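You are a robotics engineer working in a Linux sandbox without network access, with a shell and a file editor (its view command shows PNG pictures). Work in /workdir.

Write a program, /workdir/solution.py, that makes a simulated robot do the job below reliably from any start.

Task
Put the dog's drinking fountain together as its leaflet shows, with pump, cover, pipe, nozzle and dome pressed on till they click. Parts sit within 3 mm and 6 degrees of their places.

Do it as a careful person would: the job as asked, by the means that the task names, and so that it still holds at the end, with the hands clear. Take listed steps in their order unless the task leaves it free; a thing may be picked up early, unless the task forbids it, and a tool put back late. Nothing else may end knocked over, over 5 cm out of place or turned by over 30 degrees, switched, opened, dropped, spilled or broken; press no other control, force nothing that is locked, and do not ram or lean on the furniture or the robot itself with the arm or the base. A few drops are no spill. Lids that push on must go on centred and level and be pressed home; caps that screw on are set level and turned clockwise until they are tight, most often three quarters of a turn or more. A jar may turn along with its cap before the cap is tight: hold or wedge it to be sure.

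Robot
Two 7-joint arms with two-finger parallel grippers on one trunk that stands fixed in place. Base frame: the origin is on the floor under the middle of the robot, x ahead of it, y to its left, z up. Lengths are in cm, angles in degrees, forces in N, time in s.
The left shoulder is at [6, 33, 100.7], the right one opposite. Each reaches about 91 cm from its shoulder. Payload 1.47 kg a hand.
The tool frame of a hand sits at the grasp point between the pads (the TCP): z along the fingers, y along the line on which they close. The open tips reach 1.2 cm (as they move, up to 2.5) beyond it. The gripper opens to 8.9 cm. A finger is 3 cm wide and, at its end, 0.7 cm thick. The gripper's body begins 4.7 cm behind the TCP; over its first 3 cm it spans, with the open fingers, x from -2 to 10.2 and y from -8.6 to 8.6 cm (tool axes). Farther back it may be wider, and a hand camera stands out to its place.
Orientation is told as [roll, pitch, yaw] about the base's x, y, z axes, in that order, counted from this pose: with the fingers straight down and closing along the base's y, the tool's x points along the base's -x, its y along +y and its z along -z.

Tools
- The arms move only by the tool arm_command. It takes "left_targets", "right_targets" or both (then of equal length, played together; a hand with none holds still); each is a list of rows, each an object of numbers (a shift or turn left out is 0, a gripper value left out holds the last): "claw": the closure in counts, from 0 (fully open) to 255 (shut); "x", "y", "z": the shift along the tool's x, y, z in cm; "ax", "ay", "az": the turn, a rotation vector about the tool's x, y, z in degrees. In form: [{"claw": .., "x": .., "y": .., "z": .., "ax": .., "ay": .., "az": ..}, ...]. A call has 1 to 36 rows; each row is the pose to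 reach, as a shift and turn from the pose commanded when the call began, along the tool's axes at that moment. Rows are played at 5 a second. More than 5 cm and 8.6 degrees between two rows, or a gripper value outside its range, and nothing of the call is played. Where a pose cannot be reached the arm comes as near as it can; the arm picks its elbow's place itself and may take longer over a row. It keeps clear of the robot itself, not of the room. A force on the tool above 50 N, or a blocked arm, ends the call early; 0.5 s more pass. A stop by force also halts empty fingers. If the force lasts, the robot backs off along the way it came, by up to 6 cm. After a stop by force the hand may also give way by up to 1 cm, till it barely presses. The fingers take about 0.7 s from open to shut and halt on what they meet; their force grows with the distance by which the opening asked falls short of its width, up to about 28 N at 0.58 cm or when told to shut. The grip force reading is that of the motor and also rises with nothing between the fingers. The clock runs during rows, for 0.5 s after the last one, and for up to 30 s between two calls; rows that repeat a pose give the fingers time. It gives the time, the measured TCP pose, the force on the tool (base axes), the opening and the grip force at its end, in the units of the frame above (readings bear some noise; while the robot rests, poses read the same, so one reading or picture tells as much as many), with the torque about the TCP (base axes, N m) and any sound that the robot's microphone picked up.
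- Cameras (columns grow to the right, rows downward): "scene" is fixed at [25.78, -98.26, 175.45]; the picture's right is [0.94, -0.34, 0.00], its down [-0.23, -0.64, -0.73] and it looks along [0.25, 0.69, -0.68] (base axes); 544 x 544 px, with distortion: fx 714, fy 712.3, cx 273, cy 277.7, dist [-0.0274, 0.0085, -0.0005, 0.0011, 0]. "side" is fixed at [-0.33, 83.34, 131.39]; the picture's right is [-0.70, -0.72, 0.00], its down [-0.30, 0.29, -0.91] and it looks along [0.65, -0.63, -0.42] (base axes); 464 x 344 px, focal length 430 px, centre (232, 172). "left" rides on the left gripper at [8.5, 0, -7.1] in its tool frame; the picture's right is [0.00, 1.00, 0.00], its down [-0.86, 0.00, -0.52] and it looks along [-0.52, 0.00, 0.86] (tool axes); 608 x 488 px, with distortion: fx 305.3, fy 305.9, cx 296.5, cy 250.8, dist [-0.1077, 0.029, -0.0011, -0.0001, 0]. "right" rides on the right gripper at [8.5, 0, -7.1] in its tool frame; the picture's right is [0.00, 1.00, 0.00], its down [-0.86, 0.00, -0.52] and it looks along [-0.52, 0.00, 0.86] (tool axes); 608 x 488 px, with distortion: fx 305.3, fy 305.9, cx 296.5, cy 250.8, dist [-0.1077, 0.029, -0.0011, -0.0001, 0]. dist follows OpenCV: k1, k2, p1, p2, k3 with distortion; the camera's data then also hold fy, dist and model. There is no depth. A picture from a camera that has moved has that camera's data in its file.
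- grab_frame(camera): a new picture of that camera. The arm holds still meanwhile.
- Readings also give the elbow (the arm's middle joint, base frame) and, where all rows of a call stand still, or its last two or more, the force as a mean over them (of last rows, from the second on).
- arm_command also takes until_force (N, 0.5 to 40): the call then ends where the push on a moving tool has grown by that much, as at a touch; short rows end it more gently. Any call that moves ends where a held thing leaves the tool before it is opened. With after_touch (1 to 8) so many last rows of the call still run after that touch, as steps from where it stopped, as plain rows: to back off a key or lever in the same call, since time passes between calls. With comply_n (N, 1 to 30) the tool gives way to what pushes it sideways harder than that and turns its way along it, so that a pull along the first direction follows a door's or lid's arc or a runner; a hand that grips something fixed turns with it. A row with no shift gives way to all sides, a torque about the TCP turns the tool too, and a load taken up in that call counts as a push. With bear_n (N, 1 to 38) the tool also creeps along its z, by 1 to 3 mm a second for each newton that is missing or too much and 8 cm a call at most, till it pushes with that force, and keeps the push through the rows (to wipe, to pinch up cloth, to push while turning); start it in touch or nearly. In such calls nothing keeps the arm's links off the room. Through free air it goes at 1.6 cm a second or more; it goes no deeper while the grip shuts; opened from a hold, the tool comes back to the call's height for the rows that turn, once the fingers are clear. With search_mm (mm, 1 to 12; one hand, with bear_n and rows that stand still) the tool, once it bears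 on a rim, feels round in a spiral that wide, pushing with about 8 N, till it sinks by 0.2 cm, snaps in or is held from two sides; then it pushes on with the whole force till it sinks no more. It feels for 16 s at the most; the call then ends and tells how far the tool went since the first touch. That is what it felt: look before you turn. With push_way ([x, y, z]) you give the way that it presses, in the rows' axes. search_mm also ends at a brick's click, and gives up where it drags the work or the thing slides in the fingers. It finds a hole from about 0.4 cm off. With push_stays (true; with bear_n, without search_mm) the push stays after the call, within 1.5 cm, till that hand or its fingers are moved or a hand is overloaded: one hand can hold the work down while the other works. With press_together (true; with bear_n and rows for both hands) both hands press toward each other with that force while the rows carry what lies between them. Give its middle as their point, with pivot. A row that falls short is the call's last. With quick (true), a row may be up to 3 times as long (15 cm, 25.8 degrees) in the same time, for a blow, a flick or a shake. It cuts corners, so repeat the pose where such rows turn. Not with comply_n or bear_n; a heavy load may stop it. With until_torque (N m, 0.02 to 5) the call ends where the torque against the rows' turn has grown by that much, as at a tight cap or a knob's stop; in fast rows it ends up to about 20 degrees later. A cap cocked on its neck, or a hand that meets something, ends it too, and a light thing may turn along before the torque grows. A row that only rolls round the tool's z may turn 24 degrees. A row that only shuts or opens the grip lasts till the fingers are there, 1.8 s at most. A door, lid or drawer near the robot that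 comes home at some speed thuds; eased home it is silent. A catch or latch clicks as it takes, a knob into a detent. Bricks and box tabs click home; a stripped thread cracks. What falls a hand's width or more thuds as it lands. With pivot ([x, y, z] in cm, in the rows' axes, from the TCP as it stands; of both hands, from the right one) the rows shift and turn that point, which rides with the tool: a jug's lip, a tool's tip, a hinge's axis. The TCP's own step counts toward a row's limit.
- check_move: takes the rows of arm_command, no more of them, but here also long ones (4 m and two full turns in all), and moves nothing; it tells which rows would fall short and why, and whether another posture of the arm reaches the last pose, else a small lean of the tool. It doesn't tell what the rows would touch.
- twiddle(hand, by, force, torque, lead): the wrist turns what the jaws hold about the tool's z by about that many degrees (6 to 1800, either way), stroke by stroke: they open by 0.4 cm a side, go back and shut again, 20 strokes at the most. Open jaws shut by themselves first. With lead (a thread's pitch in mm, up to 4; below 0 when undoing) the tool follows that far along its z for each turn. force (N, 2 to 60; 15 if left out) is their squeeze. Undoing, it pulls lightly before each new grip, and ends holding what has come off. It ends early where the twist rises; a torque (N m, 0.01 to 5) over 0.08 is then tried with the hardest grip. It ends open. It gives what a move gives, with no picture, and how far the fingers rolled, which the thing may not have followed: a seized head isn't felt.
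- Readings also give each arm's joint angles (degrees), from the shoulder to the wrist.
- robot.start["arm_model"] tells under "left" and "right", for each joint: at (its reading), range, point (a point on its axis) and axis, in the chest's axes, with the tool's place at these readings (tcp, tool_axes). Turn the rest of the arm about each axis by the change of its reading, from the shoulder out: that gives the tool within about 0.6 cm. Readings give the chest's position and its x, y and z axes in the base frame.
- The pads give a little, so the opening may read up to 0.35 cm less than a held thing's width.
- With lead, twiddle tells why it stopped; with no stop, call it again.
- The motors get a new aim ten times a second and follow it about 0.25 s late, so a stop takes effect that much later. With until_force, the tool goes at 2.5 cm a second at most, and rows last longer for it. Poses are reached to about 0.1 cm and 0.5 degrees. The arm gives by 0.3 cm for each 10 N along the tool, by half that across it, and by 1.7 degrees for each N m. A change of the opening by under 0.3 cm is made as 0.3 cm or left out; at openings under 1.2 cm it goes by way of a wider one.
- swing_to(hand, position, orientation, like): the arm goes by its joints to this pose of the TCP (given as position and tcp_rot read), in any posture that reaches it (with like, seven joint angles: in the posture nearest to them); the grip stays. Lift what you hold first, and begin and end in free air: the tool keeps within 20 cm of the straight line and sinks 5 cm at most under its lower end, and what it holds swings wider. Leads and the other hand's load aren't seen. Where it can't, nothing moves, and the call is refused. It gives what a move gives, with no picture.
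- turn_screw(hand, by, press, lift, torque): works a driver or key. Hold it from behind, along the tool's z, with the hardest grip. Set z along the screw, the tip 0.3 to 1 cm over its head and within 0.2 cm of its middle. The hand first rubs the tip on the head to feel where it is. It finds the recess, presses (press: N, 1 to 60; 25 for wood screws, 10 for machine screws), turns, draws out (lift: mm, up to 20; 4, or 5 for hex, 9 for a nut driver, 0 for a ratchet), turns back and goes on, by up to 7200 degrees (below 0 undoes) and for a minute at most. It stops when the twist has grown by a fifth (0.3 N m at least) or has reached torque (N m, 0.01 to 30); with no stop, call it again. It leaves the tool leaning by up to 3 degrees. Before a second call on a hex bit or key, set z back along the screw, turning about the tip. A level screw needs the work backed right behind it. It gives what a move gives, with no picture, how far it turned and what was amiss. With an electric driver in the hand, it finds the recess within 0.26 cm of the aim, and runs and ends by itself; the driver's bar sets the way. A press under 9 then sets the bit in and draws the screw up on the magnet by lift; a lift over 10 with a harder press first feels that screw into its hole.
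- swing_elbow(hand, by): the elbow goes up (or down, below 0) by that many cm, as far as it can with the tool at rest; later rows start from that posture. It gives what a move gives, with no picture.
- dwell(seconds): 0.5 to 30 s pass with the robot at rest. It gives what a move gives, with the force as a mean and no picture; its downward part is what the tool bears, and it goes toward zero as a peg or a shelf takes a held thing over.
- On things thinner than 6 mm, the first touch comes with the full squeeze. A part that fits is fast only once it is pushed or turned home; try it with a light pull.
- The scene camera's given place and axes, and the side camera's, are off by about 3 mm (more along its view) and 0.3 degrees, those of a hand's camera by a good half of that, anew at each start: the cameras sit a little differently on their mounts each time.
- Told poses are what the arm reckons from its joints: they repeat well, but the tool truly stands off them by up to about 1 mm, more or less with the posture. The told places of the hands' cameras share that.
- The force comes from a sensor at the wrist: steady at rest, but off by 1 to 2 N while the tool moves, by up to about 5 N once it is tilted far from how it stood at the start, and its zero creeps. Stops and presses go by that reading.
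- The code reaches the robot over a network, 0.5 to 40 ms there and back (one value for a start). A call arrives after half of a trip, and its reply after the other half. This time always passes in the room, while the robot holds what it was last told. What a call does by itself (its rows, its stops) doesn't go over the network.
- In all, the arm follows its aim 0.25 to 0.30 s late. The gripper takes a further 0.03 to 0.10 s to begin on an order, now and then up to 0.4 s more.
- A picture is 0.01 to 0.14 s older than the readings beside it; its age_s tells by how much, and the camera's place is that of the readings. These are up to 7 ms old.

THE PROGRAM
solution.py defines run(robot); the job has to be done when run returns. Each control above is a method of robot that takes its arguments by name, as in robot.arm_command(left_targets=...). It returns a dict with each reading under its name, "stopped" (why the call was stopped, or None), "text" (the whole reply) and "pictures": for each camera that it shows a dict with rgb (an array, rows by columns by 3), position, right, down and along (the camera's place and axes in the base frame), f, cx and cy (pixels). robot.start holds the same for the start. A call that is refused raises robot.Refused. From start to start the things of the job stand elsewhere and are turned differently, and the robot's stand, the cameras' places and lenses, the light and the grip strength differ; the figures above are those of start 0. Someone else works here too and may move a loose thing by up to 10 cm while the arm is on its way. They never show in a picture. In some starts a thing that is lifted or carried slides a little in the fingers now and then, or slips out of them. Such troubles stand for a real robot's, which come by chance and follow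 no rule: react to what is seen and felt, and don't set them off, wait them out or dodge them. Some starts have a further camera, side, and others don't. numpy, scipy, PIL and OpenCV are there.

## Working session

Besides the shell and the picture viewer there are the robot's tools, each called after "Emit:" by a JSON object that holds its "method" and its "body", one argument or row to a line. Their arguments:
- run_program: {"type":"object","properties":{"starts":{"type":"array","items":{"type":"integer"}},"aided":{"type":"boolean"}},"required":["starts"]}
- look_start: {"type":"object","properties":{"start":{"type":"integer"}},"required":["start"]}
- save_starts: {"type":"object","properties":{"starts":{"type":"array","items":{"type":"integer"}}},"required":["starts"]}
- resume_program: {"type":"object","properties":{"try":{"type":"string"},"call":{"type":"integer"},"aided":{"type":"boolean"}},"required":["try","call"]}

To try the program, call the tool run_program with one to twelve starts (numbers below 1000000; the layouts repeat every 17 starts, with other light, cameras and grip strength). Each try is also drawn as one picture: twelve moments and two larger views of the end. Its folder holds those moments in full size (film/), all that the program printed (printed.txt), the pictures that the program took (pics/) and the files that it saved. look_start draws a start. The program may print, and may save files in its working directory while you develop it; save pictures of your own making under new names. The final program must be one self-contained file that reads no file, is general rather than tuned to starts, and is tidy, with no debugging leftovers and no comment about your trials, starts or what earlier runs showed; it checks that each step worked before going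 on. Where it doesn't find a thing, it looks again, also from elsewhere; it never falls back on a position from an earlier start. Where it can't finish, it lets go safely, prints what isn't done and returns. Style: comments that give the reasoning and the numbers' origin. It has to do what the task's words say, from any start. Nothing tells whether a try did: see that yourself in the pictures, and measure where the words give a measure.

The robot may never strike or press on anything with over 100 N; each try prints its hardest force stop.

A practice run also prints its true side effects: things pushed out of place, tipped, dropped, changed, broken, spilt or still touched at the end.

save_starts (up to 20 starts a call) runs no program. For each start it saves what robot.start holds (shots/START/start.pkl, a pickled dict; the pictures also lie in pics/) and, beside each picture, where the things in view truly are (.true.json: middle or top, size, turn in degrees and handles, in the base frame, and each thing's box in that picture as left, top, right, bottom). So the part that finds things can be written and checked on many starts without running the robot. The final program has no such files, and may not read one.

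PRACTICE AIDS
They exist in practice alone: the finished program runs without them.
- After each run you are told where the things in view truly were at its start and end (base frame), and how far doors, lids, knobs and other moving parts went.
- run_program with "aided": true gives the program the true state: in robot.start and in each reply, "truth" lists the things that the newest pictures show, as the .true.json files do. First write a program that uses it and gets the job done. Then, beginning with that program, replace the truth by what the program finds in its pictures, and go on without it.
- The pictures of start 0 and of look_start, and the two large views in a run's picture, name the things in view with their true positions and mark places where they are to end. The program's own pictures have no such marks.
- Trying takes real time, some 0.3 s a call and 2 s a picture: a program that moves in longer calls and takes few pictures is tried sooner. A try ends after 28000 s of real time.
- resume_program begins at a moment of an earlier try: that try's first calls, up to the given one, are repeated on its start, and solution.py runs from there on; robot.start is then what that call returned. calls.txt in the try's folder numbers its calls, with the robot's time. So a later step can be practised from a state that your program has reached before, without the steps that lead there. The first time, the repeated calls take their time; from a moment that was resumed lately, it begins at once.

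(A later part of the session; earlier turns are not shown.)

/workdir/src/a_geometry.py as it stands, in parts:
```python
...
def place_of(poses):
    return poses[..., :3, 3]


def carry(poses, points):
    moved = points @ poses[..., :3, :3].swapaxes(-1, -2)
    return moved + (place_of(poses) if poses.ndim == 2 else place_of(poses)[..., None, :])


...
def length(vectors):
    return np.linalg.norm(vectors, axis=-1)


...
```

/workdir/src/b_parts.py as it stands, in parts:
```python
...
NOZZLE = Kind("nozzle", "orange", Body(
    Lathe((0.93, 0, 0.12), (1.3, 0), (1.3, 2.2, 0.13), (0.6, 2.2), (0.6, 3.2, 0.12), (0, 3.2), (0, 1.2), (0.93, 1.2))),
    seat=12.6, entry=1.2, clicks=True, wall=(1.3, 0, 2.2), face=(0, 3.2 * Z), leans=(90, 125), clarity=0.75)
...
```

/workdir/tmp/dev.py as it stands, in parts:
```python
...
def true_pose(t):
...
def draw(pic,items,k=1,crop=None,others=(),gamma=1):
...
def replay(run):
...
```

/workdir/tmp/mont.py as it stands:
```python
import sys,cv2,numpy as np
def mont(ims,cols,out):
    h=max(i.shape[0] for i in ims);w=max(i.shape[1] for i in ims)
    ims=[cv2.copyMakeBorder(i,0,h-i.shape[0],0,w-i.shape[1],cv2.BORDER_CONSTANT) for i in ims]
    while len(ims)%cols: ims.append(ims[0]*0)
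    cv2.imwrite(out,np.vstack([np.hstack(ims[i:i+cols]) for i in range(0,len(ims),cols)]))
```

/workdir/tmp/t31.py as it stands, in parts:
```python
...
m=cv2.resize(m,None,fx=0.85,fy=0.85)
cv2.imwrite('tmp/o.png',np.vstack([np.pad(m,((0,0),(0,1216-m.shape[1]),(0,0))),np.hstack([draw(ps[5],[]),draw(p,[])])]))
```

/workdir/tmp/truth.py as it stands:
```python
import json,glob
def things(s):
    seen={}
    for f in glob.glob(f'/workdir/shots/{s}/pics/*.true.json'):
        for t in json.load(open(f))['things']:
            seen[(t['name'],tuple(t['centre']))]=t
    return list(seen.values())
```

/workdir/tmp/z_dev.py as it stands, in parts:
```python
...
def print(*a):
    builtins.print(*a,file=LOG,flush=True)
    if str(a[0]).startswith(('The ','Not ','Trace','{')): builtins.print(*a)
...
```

```bash
cd /workdir; f() { grep -v -e '^ pic' -e grip -e search | cut -c1-170 | sed 's/     nudge//' ; }; echo == 0; awk '/ROUTE dome/{f=1} /SWING/&&f{exit} f' runs/018_start0/log.txt | f | head -48; echo == 10; awk '/ROUTE dome/{f=1} /SWING/&&f{exit} f' runs/018_start10/log.txt | f | grep -e heard -e FEEL -e ' 38$' -e INSERT; grep -h -A2 ' 38$' runs/018_start{3,30,2,15}/log.txt | cut -c1-150
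```

```text
== 0
ROUTE dome left [74.12 36.94 76.78] tilt19 az0 -> seat
  confirm dome True 0.87 [73.8  36.97 75.03] lean0 e[-0.   -0.03  0.03] a0.0
   lower free=True off[ 0.04 -0.03 -0.04] q[-14.  42.  12.  94. -14.  26.   5.]
  confirm dome True 0.84 [73.76 37.08 75.03] lean0 e[-0.04  0.08  0.03] a0.0
   lower free=True off[ 0.01 -0.01 -0.02] q[-14.  45.  11.  94. -14.  23.   5.]
  hold 0.61 d[-0.03  0.03 -0.02] r[0. 0. 0.] e[-0.02 -0.01 -0.05] a0.1
  stack True 0.67 [76.01 12.01 77.16] e[-0.09 -0.09  0.06] a0.0 top e[-0.09 -0.09  0.03] a1.0
   lower free=True off[-0.    0.09  0.02] q[  6.  42.  17.  69. -16.  52.  10.]
  hold 0.65 d[ 0.03 -0.05  0.02] r[-0.  0. -0.] e[0.06 0.04 0.04] a0.0
  stack True 0.64 [76.03 12.06 77.16] e[-0.07 -0.04  0.06] a0.0 top e[-0.07 -0.04  0.03] a1.0
   sink free=False off[ 0.04 -0.02  0.94]
 d[-0.09  0.04 -0.39] r0.1 F[ 1.   1.1 -0.5] c[-0.1   0.03 -0.4 ]
 d[-0.06 -0.01 -0.67] r0.3 F[1.2 2.3 1.7] c[-0.09  0.05 -0.83]
 d[-0.07  0.03 -0.68] r0.2 F[1.8 1.6 3.8] c[-0.06  0.1  -1.12]
 d[-0.05  0.03 -0.68] r0.3 F[1.3 1.4 5. ] c[-0.06  0.14 -1.27]
 d[-0.02  0.02 -0.7 ] r0.3 F[0.3 1.8 7.1] c[-0.06  0.18 -1.39]
 d[-0.06 -0.01 -0.68] r0.2 F[1.1 2.1 0.4] c[-0.02  0.02 -0.7 ]
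  INSERT True h0.16
   lower free=True off[-0.03  0.03 -0.03] q[  7.  46.  17.  61. -15.  59.   8.]
   sink free=False off[-0.04 -0.02  1.07]
 d[-0.04  0.04 -0.01] r0.3 F[0.5 0.  4. ] c[-0.11  0.03 -0.45]
 d[-0.04  0.02 -0.02] r0.6 F[ 0.3 -0.1  8.1] c[-0.17  0.04 -0.9 ]
 d[-0.03  0.01 -0.04] r0.3 F[-0.2  0.5 11.8] c[-0.24  0.05 -1.35]
  !! t324 left heard=snap stopped=None [76.38 12.01 93.68] tilt17 az-15 w0.0
 d[-0.07  0.09 -0.12] r0.6 F[ 0.3  0.1 15.8] c[-0.33  0.09 -1.8 ]
 d[-0.05  0.1  -0.1 ] r0.6 F[0.2 0.  0.5] c[-0.08  0.1  -0.12]
  FEEL 0.17 clicks=5 t327
   sink free=False off[ 0.02 -0.03  1.06]
 d[-0.24  0.09 -0.03] r2.4 F[ 0.6  0.1 30.7] c[0. 0. 0.] 38
    1.8 t: 331.3
 d[-0.24  0.1  -0.03] r2.4 F[ 0.7  0.1 30.6] c[0. 0. 0.]
  !! t333 left heard=pop stopped=None [76.11 12.09 93.65] tilt15 az-15 w0.0
  !! t334 left heard=snap stopped=None [76.23 12.06 93.66] tilt15 az-15 w0.0
   sink free=False off[ 0.02 -0.01  1.06]
  !! t339 left heard=pop stopped=None [76.07 12.12 93.68] tilt19 az-15 w0.0
 d[-0.34  0.08  0.  ] r2.3 F[ 2.6 -0.5 28.6] c[0. 0. 0.] 38
    1.8 t: 339.3 | heard: pop
 d[-0.35  0.08 -0.01] r2.2 F[ 2.6 -0.1 28.7] c[0. 0. 0.]
   lower free=True off[-0.02  0.03 -0.01] q[  8.  46.  15.  61. -14.  59.   8.]
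   sink free=False off[-0.02 -0.03  0.94]
 d[-0.04  0.01  0.  ] r0.3 F[0.4 0.4 6.5] c[-0.11  0.03 -0.45]
 d[-0.08  0.03  0.01] r0.4 F[ 1.1 -0.2  8.2] c[-0.18  0.07 -0.9 ]
 d[-0.04  0.03  0.01] r0.4 F[ 1.   0.2 12.1] c[-0.21  0.07 -1.35]
 d[-0.04  0.03  0.  ] r0.4 F[ 0.5  0.2 17.1] c[-0.27  0.09 -1.8 ]
  !! t351 left heard=snap stopped=None [76.41 11.95 93.67] tilt17 az-15 w0.0
 d[-0.06  0.04  0.  ] r0.3 F[ 0.2  0.  20.6] c[-0.33  0.1  -2.25]
 d[-0.1   0.05  0.01] r0.4 F[-0.1  0.1  0.5] c[-0.08  0.06  0.  ]
  FEEL 0.15 clicks=5 t353
== 10
  INSERT True h0.20
  !! t332 left heard=snap stopped=None [65.57  1.53 93.5 ] tilt8 az-30 w0.0
  FEEL 0.06 clicks=5 t334
 d[-0.17  0.02 -0.01] r1.7 F[ 0.   0.8 34.7] c[0. 0. 0.] 38
  !! t340 left heard=pop stopped=None [65.26  1.66 93.5 ] tilt7 az-30 w0.0
  !! t341 left heard=snap stopped=None [65.29  1.77 93.51] tilt7 az-30 w0.0
  !! t346 left heard=pop stopped=None [65.21  1.69 93.49] tilt10 az-30 w0.0
 d[-0.35  0.1  -0.07] r1.7 F[ 3.2 -0.1 33.1] c[0. 0. 0.] 38
    1.7 t: 346.5 | heard: pop
  !! t348 left heard=snap stopped=None [65.2   1.69 93.49] tilt10 az-30 w0.0
  !! t349 left heard=pop stopped=None [65.27  1.74 93.52] tilt6 az-30 w0.0
  !! t356 left heard=snap stopped=None [65.59  1.6  93.55] tilt8 az-30 w0.0
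  FEEL 0.10 clicks=5 t358
 d[-0.19 -0.01 -0.03] r1.9 F[ 0.8  1.7 33.5] c[0. 0. 0.] 38
  !! t364 left heard=pop stopped=None [65.33  1.75 93.52] tilt7 az-30 w0.0
 d[-0.26  0.15 -0.02] r1.6 F[ 2.8 -0.9 32.5] c[0. 0. 0.] 38
  !! t380 left heard=snap stopped=None [65.55  1.59 93.54] tilt8 az-30 w0.0
  FEEL 0.09 clicks=5 t382
 d[-0.16  0.03 -0.04] r1.9 F[ 0.9  1.4 34. ] c[0. 0. 0.] 38
  !! t388 left heard=pop stopped=None [65.27  1.78 93.52] tilt8 az-30 w0.0
 d[-0.26  0.11 -0.05] r1.6 F[ 3.  -0.5 32.2] c[0. 0. 0.] 38
The dome is at its height and has borne the full force, but a click has not been heard.
     nudge d[-0.05  0.04 -0.13] r1.5 F[-7.   4.4 37.2] c[0. 0. 0.] 38
    2.4 t: 142.3 | heard: snap
     nudge d[-0.05  0.04 -0.13] r1.5 F[-7.   4.5 37.2] c[0. 0. 0.]
--
     nudge d[-0.15  0.11 -0.05] r1.8 F[-0.3 -0.3 34.6] c[0. 0. 0.] 38
    1.7 t: 356.9
     nudge d[-0.15  0.11 -0.05] r1.8 F[-0.4 -0.6 34.4] c[0. 0. 0.]
--
     nudge d[-0.34  0.22 -0.05] r1.6 F[ 2.7 -1.6 33. ] c[0. 0. 0.] 38
    1.8 t: 365.0 | heard: pop
     nudge d[-0.34  0.21 -0.05] r1.6 F[ 2.6 -1.8 32.8] c[0. 0. 0.]
--
     nudge d[-0.13 -0.05 -0.01] r2.3 F[-0.6 -0.1 32.3] c[0. 0. 0.] 38
    1.7 t: 360.9
     nudge d[-0.13 -0.04 -0.01] r2.3 F[-0.4  0.1 32.3] c[0. 0. 0.]
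--
     nudge d[-0.25 -0.13 -0.09] r2.2 F[ 2.   1.1 30.2] c[0. 0. 0.] 38
    1.7 t: 369.0 | heard: pop
  !! t370 right heard=snap stopped=None [68.44 -1.07 93.64] tilt19 az30 w0.0
--
     nudge d[-0.32  0.01 -0.39] r1.7 F[-0.5  0.1 29.8] c[0. 0. 0.] 38
    1.7 t: 290.3 | heard: snap
     nudge d[-0.32  0.01 -0.39] r1.7 F[-0.5  0.3 29.6] c[0. 0. 0.]
--
     nudge d[-0.15  0.01 -0.04] r2.1 F[ 1.6  0.7 32.9] c[0. 0. 0.] 38
    1.8 t: 376.4 | heard: pop
  !! t377 left heard=snap stopped=None [70.89  6.35 93.64] tilt19 az-15 w0.0
--
     nudge d[-0.25  0.06  0.  ] r2.3 F[ 3.2  0.4 32. ] c[0. 0. 0.] 38
    1.8 t: 384.0
     nudge d[-0.26  0.06 -0.01] r2.3 F[ 3.4  0.1 32.1] c[0. 0. 0.]
--
     nudge d[-0.03  0.01 -0.03] r2.5 F[-1.3  1.2 34.2] c[0. 0. 0.] 38
    1.8 t: 360.7
     nudge d[-0.03  0.01 -0.03] r2.5 F[-1.1  1.3 34.1] c[0. 0. 0.]
--
     nudge d[-0.19  0.06 -0.15] r2.6 F[ 1.4  0.1 32.5] c[0. 0. 0.] 38
    1.7 t: 368.1 | heard: snap
     nudge d[-0.19  0.07 -0.15] r2.6 F[ 1.7  0.  32.5] c[0. 0. 0.]
```

```bash
cd /workdir; for s in 0 15 3; do echo "=== $s"; awk '/ROUTE nozzle/{f=1} /ROUTE dome/{f=0} f' runs/018_start$s/log.txt | grep -v -e confirm -e '^ pic' -e lower -e stack | cut -c1-150 | sed 's/     nudge//' | awk '/The inhand/{print; s=1} /The worked|The in hand/{s=0} !s' ; done
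```

```text
=== 0
ROUTE nozzle left [60.76  5.58 76.97] tilt40 az-100 -> seat cpu5
   grip 0.0 -> 2.61 28.2N F[ 1.5 -0.9  1.4]
  hold 0.77 d[0.   0.01 0.  ] r[-0.  0. -0.] e[-0.06 -0.08 -0.36] a0.3
  hold 0.79 d[-0.03 -0.03 -0.02] r[-0.  0. -0.] e[-0.05  0.08 -0.27] a0.9
The variant 0 [74.61 12.42 88.41] tilt50 az-15
   sink free=False off[-0.04 -0.08  0.81]
  touch [-0.04 -0.08  0.81]
 d[-0.03  0.15 -0.19] r0.2 F[-0.3  1.   2.7] c[-0.11  0.03 -0.45]
 d[-0.05  0.13 -0.33] r0.6 F[-0.4  1.1  6. ] c[-0.18  0.07 -0.9 ]
 d[-0.07  0.14 -0.57] r0.3 F[0.4 0.8 7.5] c[-0.26  0.12 -1.35]
 d[-0.04  0.15 -0.62] r0.6 F[-0.8  0.8 11.4] c[-0.29  0.15 -1.78]
 d[-0.05  0.14 -0.64] r0.4 F[-0.2  1.2 12.5] c[-0.33  0.17 -1.96]
 d[-0.02  0.15 -0.68] r0.1 F[-1.1  0.9 14.2] c[-0.36  0.2  -2.08]
 d[-0.04  0.16 -0.67] r0.3 F[ 0.4 -0.3  0.3] c[-0.04  0.15 -0.67]
The inhand [-0.08  0.08  0.14]
The in hand: noz [0.  0.  0.5] tilt 0 pipe z83.5 tilt 0 clicks 3
   sink free=False off[-0.03 -0.07  1.52]
 d[-0.04  0.01 -0.01] r0.3 F[0.3 0.3 3.6] c[-0.11  0.03 -0.45]
 d[-0.1   0.01 -0.03] r0.6 F[0.5 0.  8. ] c[-0.18  0.06 -0.9 ]
 d[-0.02  0.07 -0.02] r0.6 F[-0.2  0.1 11.9] c[-0.2   0.09 -1.35]
 d[-0.04  0.06 -0.06] r0.5 F[-0.3  0.9 16.5] c[-0.3   0.07 -1.8 ]
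 d[-0.13  0.03 -0.16] r0.3 F[-0.8  1.2 19.7] c[-0.37  0.07 -2.25]
  !! t279 left heard=snap stopped=None [76.47 11.86 92.55] tilt16 az-15 w0.0
 d[-0.06  0.02 -0.5 ] r0.3 F[-0.7  0.8 20.3] c[-0.37  0.1  -2.7 ]
 d[-0.07  0.01 -0.46] r0.3 F[0.2 0.3 1.7] c[-0.09  0.03 -0.5 ]
  FEEL 0.16 clicks=4 t281
The feel 0.16 [76.44 11.9  94.  ] tilt16 az-15
The pressed: noz [0. 0. 0.] tilt 1 pipe z83.5 tilt 0 clicks 4
=== 15
ROUTE nozzle left [57.26 32.1  77.24] tilt0 az-2 -> [58.11 -9.2  75.27] cpu4
   grip 0.0 -> 2.6 27.9N F[-0.1 -0.1  0.3]
  hold 0.91 d[-0.06  0.01 -0.04] r[ 0.  0. -0.] e[-0.07  0.01 -0.04] a115.0
   sink free=False off[ 0.07 -0.02  0.54]
ROUTE nozzle right [ 59.49 -10.    76.91] tilt30 az-30 -> seat cpu5
   grip 0.0 -> 2.55 28.3N F[ 0.6 -0.9  0.2]
  hold 0.72 d[0.01 0.07 0.  ] r[ 0. -0.  0.] e[ 0.08 -0.08 -0.32] a1.1
  hold 0.72 d[ 0.01 -0.03  0.01] r[0. 0. 0.] e[ 0.09 -0.12 -0.37] a0.9
The variant 1 [63.07  6.6  88.15] tilt60 az30
   sink free=False off[0.05 0.03 0.52]
  touch [0.05 0.03 0.52]
 d[-0.04 -0.04 -0.01] r0.5 F[1.1 0.6 3.5] c[-0.09 -0.06 -0.45]
 d[-0.01 -0.03 -0.11] r0.7 F[0.9 1.  6.9] c[-0.16 -0.12 -0.9 ]
 d[-0.03 -0.01 -0.3 ] r0.4 F[1.  0.8 9.9] c[-0.21 -0.14 -1.35]
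 d[ 0.    0.02 -0.38] r0.4 F[ 0.3  0.1 12.2] c[-0.21 -0.14 -1.62]
 d[ 0.   -0.01 -0.41] r0.4 F[ 0.6  0.3 13.3] c[-0.21 -0.14 -1.74]
 d[ 0.    0.01 -0.43] r0.5 F[ 0.2  0.4 14.4] c[-0.21 -0.14 -1.86]
 d[-0.01  0.02 -0.43] r0.6 F[ 1.   0.5 -1.2] c[-0.02 -0.01 -0.42]
The inhand [0.04 0.05 0.09]
The in hand: noz [ 0.  -0.1  0.5] tilt 1 pipe z83.5 tilt 0 clicks 3
   sink free=False off[-0.04  0.05  1.42]
 d[-0.05 -0.05  0.  ] r0.3 F[0.2 0.2 4.8] c[-0.09 -0.06 -0.45]
 d[-0.04 -0.03  0.  ] r0.6 F[-0.2  0.   8.6] c[-0.14 -0.09 -0.9 ]
 d[-0.03 -0.03 -0.01] r0.4 F[ 0.   0.1 12.7] c[-0.21 -0.13 -1.35]
 d[-0.07 -0.06 -0.11] r0.4 F[-1.  -0.5 17. ] c[-0.28 -0.17 -1.8 ]
  !! t303 right heard=snap stopped=None [64.86  7.69 92.42] tilt16 az30 w0.0
 d[-0.11 -0.04 -0.47] r0.4 F[-0.9 -0.4 17.5] c[-0.31 -0.19 -2.25]
 d[-0.15 -0.07 -0.45] r0.4 F[0.1 0.4 2. ] c[-0.13 -0.05 -0.47]
  FEEL 0.07 clicks=4 t305
The feel 0.07 [64.83  7.65 93.85] tilt16 az30
The pressed: noz [ 0.  -0.1  0.1] tilt 3 pipe z83.5 tilt 0 clicks 4
=== 3
ROUTE nozzle left [53.65 44.51 77.03] tilt40 az18 -> seat cpu5
   grip 0.0 -> 2.6 27.4N F[-0.3  0.5 -0.7]
  hold 0.93 d[-0.    0.06 -0.  ] r[0. 0. 0.] e[-0.07 -0.11  0.1 ] a0.8
  hold 0.91 d[0.01 0.01 0.01] r[0. 0. 0.] e[-0.08 -0.06  0.11] a0.1
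The variant 0 [64.62  2.33 88.45] tilt50 az-30
   sink free=False off[-0.01  0.03  1.02]
  touch [-0.01  0.03  1.02]
 d[-0.03 -0.02 -0.01] r0.5 F[0.5 0.1 3.8] c[-0.1   0.05 -0.45]
 d[-0.05 -0.01 -0.08] r0.7 F[ 0.3 -0.4  7. ] c[-0.19  0.1  -0.9 ]
 d[-0.04 -0.05 -0.36] r0.5 F[0.9 0.2 9.3] c[-0.26  0.14 -1.35]
 d[ 0.   -0.07 -0.39] r0.4 F[-0.3  0.6 13. ] c[-0.25  0.14 -1.66]
 d[ 0.   -0.05 -0.41] r0.2 F[-0.3  0.8 13.1] c[-0.27  0.16 -1.78]
 d[-0.01 -0.04 -0.42] r0.3 F[-0.4  0.4 14.7] c[-0.3   0.19 -1.91]
 d[-0.02 -0.05 -0.42] r0.5 F[-0.1  0.1  0.1] c[-0.03 -0.03 -0.41]
The inhand [-0.03 -0.02  0.6 ]
The worked [-0.08 -0.02  0.49]
The in hand: noz [-0.1  0.   0.5] tilt 1 pipe z83.5 tilt 0 clicks 3
   sink free=False off[-0.04 -0.02  1.42]
 d[-0.05  0.04 -0.01] r0.5 F[ 0.2 -0.3  4. ] c[-0.1   0.05 -0.45]
 d[-0.03  0.05 -0.01] r0.5 F[-0.4 -0.2  9.4] c[-0.16  0.07 -0.9 ]
 d[-0.02 -0.01 -0.02] r0.3 F[-0.7  0.1 13.5] c[-0.25  0.08 -1.35]
 d[-0.03  0.03 -0.05] r0.5 F[-0.7  0.3 18.3] c[-0.34  0.14 -1.8 ]
 d[-0.03  0.05 -0.09] r0.4 F[-1.7  0.8 22.8] c[-0.43  0.17 -2.25]
 d[-0.15  0.06 -0.14] r0.1 F[-1.8  1.  24.9] c[-0.49  0.17 -2.53]
 d[-0.1   0.05 -0.15] r0.1 F[-2.2  1.5 26.6] c[-0.44  0.16 -2.67]
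  !! t295 left heard=snap stopped=None [66.55  1.11 92.46] tilt8 az-30 w0.0
 d[-0.07  0.05 -0.47] r0.1 F[-1.6  1.1 24.1] c[-0.43  0.17 -2.79]
 d[-0.11  0.1  -0.43] r0.6 F[-0.1 -0.5  0.1] c[-0.1   0.06 -0.46]
  FEEL 0.09 clicks=4 t297
The feel 0.09 [66.5   1.16 93.99] tilt8 az-30
The pressed: noz [0.  0.  0.1] tilt 3 pipe z83.5 tilt 0 clicks 4
```

```bash
cd /workdir; cat > tmp/t32.py <<'E'
from dev import *
ims=[]
for run in ('018_start0','018_start3','018_start2','018_start15'):
    get=replay(run); k=0
    for d in get.L:
        t=[t for t in d['truth'] if t['name']=='nozzle']
        if t and length(np.array(t[0]['centre'])-place_of(d['tool']))<6.5 and d['w']>2 and k<2 and not (d['load'] and k==0):
            p,sc,load,T=get(d['n']); P=true_pose(t[0]); k+=1
            print(run,d['n'],t[0]['centre'],t[0]['tilt'],t[0].get('size'))
            c=carry(P,NOZZLE.body.middle)
            ims.append(draw(p,[],k=3,crop=(c,150),gamma=0.8))
cv2.imwrite('tmp/o.png',np.vstack([np.hstack(ims[0::2][:4]),np.hstack(ims[1::2][:4])]))
E
python3 tmp/t32.py
```

```text
018_start0 21 [60.8, 5.7, 75.3] 90 [2.6, 2.6, 3.2]
018_start0 22 [73.0, 12.9, 92.0] 0 [2.6, 2.6, 3.2]
018_start3 22 [53.5, 44.4, 75.3] 90 [2.6, 2.6, 3.2]
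018_start3 23 [63.3, 3.2, 91.7] 1 [2.6, 2.6, 3.2]
018_start2 20 [62.2, 26.6, 75.3] 90 [2.6, 2.6, 3.2]
018_start2 21 [70.6, 3.2, 92.2] 0 [2.6, 2.6, 3.2]
018_start15 20 [58.1, 32.1, 75.3] 90 [2.6, 2.6, 3.2]
018_start15 21 [59.5, -10.0, 83.3] 90 [2.6, 2.6, 3.2]
```

View /workdir/tmp/o.png

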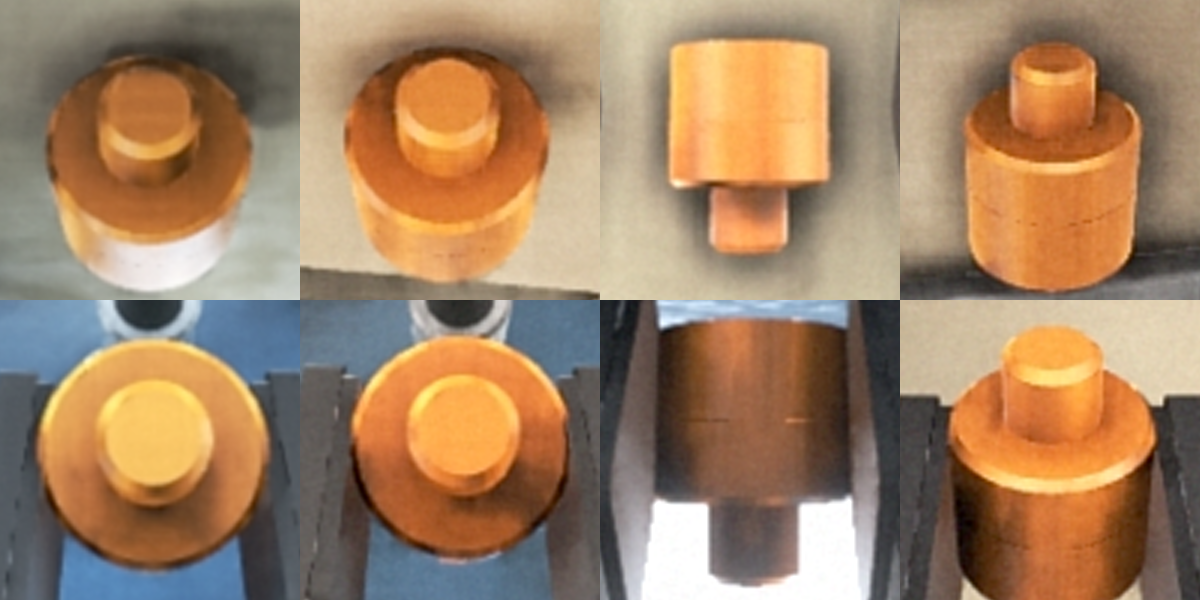

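```bash
cd /workdir; f() { grep -v -e nudge -e grip -e SWING | cut -c1-170 ; }; echo == 7; awk '/ROUTE riser/{f=1} f' runs/018_start7/log.txt | f | head -16; echo == 5; grep -e nozzle runs/018_start5/log.txt | f; echo == 8; awk '/ROUTE nozzle/{f=1} f' runs/018_start8/log.txt | f | head -18; echo == 16;  awk '/ROUTE pump/{f=1} f' runs/018_start16/log.txt | f | head -18; echo == 10; grep -B5 -A5 'no longer' runs/018_start10/log.txt | f; cat tmp/t12.py
```

```text
== 7
ROUTE riser pipe left [53.39 34.75 83.02] tilt0 az0 -> seat
 pic16 left t207 [53.37 34.79 87.51] tilt0 az0 w8.83
  confirm riser pipe True 0.75 [53.49 34.77 79.22] lean0 e[0.09 0.07 0.12] a0.0
   lower free=True off[-0.02 -0.03  0.  ] q[ 60.  18. -64. 124.  21.  50. -18.]
 pic17 left t210 [53.47 34.74 86.97] tilt0 az-0 w3.35
  confirm riser pipe True 0.78 [53.48 34.75 79.22] lean0 e[0.08 0.05 0.12] a0.0
   lower free=True off[-0.   -0.01  0.07] q[ 54.  23. -58. 125.  27.  46. -22.]
  !! t218 left heard=None stopped=stopped in row 7 (left hand): the held thing left the tool; the commanded pose is now the measured one [58.6  23.21 91.79] tilt0 az-7 w0
  !! MOVE left 10 from [53.51 34.75 88.06] tilt0 az0 [ 60.3  16.8 -65.5 122.6  19.7  52.1 -16.6] to [63.92 10.4  90.21] tilt0 az-15 at [58.6  23.21 91.79] tilt0 az-7 [ 60
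The riser pipe: stopped in row 7 (left hand): the held thing left the tool; the commanded pose is now the measured one.
 pic18 left t222 [51.4  23.19 88.54] tilt39 az-0 w8.87
  search riser pipe: none
 pic19 left t226 [46.28 34.72 87.82] tilt39 az-0 w8.87
  search riser pipe: none
 pic20 left t230 [46.84 49.99 87.54] tilt39 az0 w8.87
  search riser pipe: none
== 5
  search nozzle: none cpu5
  search nozzle: 0.48 [62.81 28.43 75.6 ] lean180 e[-0.39  0.03  0.3 ] a55.0
The nozzle: there is no way to bring it to its place.
The nozzle: there is no way to bring it to its place.
Not done: the nozzle could not be fitted.
== 8
ROUTE nozzle left [47.8   2.13 77.13] tilt40 az-123 -> seat cpu5
 pic20 left t252 [47.83  2.17 87.88] tilt40 az-123 w8.85
  confirm nozzle True 0.39 [47.98  1.88 75.47] lean90 e[-0.02 -0.32  0.17] a0.5
   lower free=True off[-0.11  0.02 -0.03] q[ 24.  38.  33. 102. -58.  78. -36.]
 pic21 left t257 [47.79  1.76 80.35] tilt40 az-121 w4.09
  confirm peg stand False 0.28 [52.07 24.27 76.08] lean0 e[ 0.07 -0.63  0.18] a0.0 y-1.0
  confirm nozzle True 0.27 [47.95  2.02 75.47] lean90 e[-0.05 -0.18  0.17] a1.4
  search peg stand: none cpu3
The nozzle: the peg stand is no longer where it was.
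 pic22 left t268 [44.93 24.28 88.11] tilt39 az0 w8.79
  search peg stand: 0.62 [52.02 24.89 76.08] lean0 e[ 0.02 -0.01  0.18] a0.0 y0.1
ROUTE nozzle left [47.87  1.87 77.12] tilt40 az-120 -> seat cpu5
 pic23 left t279 [47.85  1.91 87.66] tilt40 az-120 w8.79
  confirm nozzle True 0.39 [47.97  1.86 75.48] lean90 e[-0.03 -0.34  0.18] a0.1
   lower free=True off[-0.01  0.01  0.01] q[ 25.  38.  32. 101. -57.  78. -37.]
 pic24 left t285 [47.87  1.73 80.38] tilt40 az-121 w4.09
  confirm nozzle True 0.36 [47.94  1.95 75.48] lean90 e[-0.06 -0.25  0.18] a1.2
  confirm peg stand False 0.12 [52.06 23.76 76.08] lean0 e[ 0.06 -1.14  0.18] a0.0 y-0.4
== 16
ROUTE pump left [80.91  7.32 78.12] tilt27 az-15 -> seat
 pic8 left t94 [80.88  7.36 87.67] tilt27 az-15 w8.89
  confirm dome False 0.22 [81.87 28.84 75.07] lean0 e[ 0.07 -0.06  0.07] a0.0
  confirm pump True 0.59 [81.08  7.38 75.67] lean0 e[-0.02 -0.02  0.07] a0.0
  search dome: none
The pump: the dome is no longer where it was.
 pic9 left t98 [71.85 28.8  87.31] tilt39 az-0 w8.89
  search dome: 0.82 [81.79 28.93 75.07] lean0 e[-0.01  0.03  0.07] a0.0
ROUTE pump left [80.88  7.43 78.12] tilt27 az-15 -> seat
 pic10 left t102 [80.95  7.61 86.49] tilt27 az-15 w8.89
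  confirm pump True 0.57 [81.06  7.37 75.67] lean0 e[-0.04 -0.03  0.07] a0.0
  confirm dome False 0.17 [81.79 28.93 75.07] lean0 e[-0.01  0.03  0.07] a0.0
  search dome: none
The pump: the dome is no longer where it was.
Not done: the pump could not be fitted.
{'arm_command': 302.9, 'grab_frame': 22.2, 'check_move': 10.1, 'swing_to': 27.2} real 628 cpu 70 mounts [array([-0.21,  0.15,  0.16]), array([-0.16, -0.19,  0.14])] level
== 10
ROUTE nozzle left [51.84 35.19 78.21] tilt33 az-89 -> seat cpu5
 pic20 left t235 [51.93 35.25 87.98] tilt33 az-90 w8.84
  confirm nozzle True 0.59 [52.64 35.82 76.14] lean90 e[ 0.14 -0.08  0.04] a86.2
  confirm impeller False 0.26 [55.52 36.57 75.95] lean90 e[ 6.32 -6.93  0.65] a90.0
  search impeller: 0.72 [49.38 43.46 75.3 ] lean0 e[ 0.18 -0.04  0.  ] a0.0
The nozzle: the impeller is no longer where it was.
ROUTE nozzle left [52.62 35.66 77.79] tilt40 az-98 -> seat cpu3
 pic21 left t242 [52.65 35.66 87.18] tilt40 az-98 w8.84
  confirm nozzle True 0.45 [52.65 35.77 76.15] lean90 e[ 0.15 -0.13  0.05] a86.0
   lower free=True off[-0.  0. -0.] q[ -1.  19.  13. 126. -57.  56. -44.]
 pic22 left t247 [52.62 35.61 81.04] tilt40 az-98 w4.11
from dev import *
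import time
def dbg(pl,th):
    tools,holds=grasps(th.kind); a=pl.ways(pl.site_of(th),tools)[0]; b=pl.ways(pl.seat(th.kind),tools)[0]
    for n,c in (('pick',a),('seat',b)):
        print(' ',th.kind.name,n,[sorted({int(round(angle_between(t[:3,2],-Z))*np.sign(t[2,0])) for t in tools[np.isfinite(r)]}) for r in c])
    print('  stops',[s[0].poses[0][:2,3] for s in pl.stops(th.kind,False,[th])])
for s in map(int,sys.argv[1:]):
    T=[t for t in things(s) if t['name'] in NAME]
    D=pickle.load(open(f'shots/{s}/start.pkl','rb'))
    arms=[Arm(type('L',(),dict(readings=D)),h) for h in ('left','right')]; sc=Scene(74.)
    for t in T:
        th=Thing(NAME[t['name']],true_pose(t))
        if abs(th.pose[2,3]-74)<.2 and t['tilt']<3: th.pose[2,3]=74
        if th.kind is FILTER: th.pose=shift(*t['centre'][:2],74)@turn(Z*t['yaw'])@shift(0,-2.85,0)
        (sc.stack if th.kind is BASIN else sc.loose).append(th)
    b=sc.stack[0]
    sc.bare[(GRID[...,0]>42)&(GRID[...,0]<110)&(abs(GRID[...,1])<72)]=True
    xl=max([b.middle[0]+12.3]+[t.middle[0]+t.kind.body.radius+2 for t in sc.loose if abs(t.middle[1]-b.middle[1])<27])
    sc.bare[(GRID[...,0]>xl)&(abs(GRID[...,1]-b.middle[1])<22)]=False
    pl=Planner(arms,sc); o=''; t0=time.time()
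    def d(a,T): return f"{a.side[0]}{angle_between(T[:3,2],-Z):.0f}/{a.twist(T):.0f}"
    for k in ORDER:
        o+=' | '+k.name.split()[-1][:4]
        for n in range(4):
            th=sc.of_kind(k)[0]
            try:
                a,pp,g,site=pl.route(th); tool=pp@g
                if not k.repeat or is_lying(th): th.pose=pp
                held=inverse(tool)@th.pose
                # as planned pose may be turned
                site,pose=pl.placing(a,held,[site])
            except Trouble as e: o+=' FAIL '+str(e); dbg(pl,th); sc.loose.remove(th); pose=pl.seat(k).poses[0]; sc.stack.append(Thing(k,pose)); break
            o+=f" {d(a,tool)}>{d(a,pose@inverse(held))}"; sc.loose.remove(th)
            if site.is_seat:
                sc.stack.append(Thing(k,pose))
                try: a2,T2=pl.pressing(carry(pose,k.face[1]),k.face[0],a); o+=' p'+d(a2,T2).split('/')[0]
                except Trouble: o+=' NOPRESS'
                break
            sc.loose.append(Thing(k,pose)); o+=f"@{pose[0,3]:.0f},{pose[1,3]:.0f}"
    print(s,round(time.time()-t0),o,flush=True)
```

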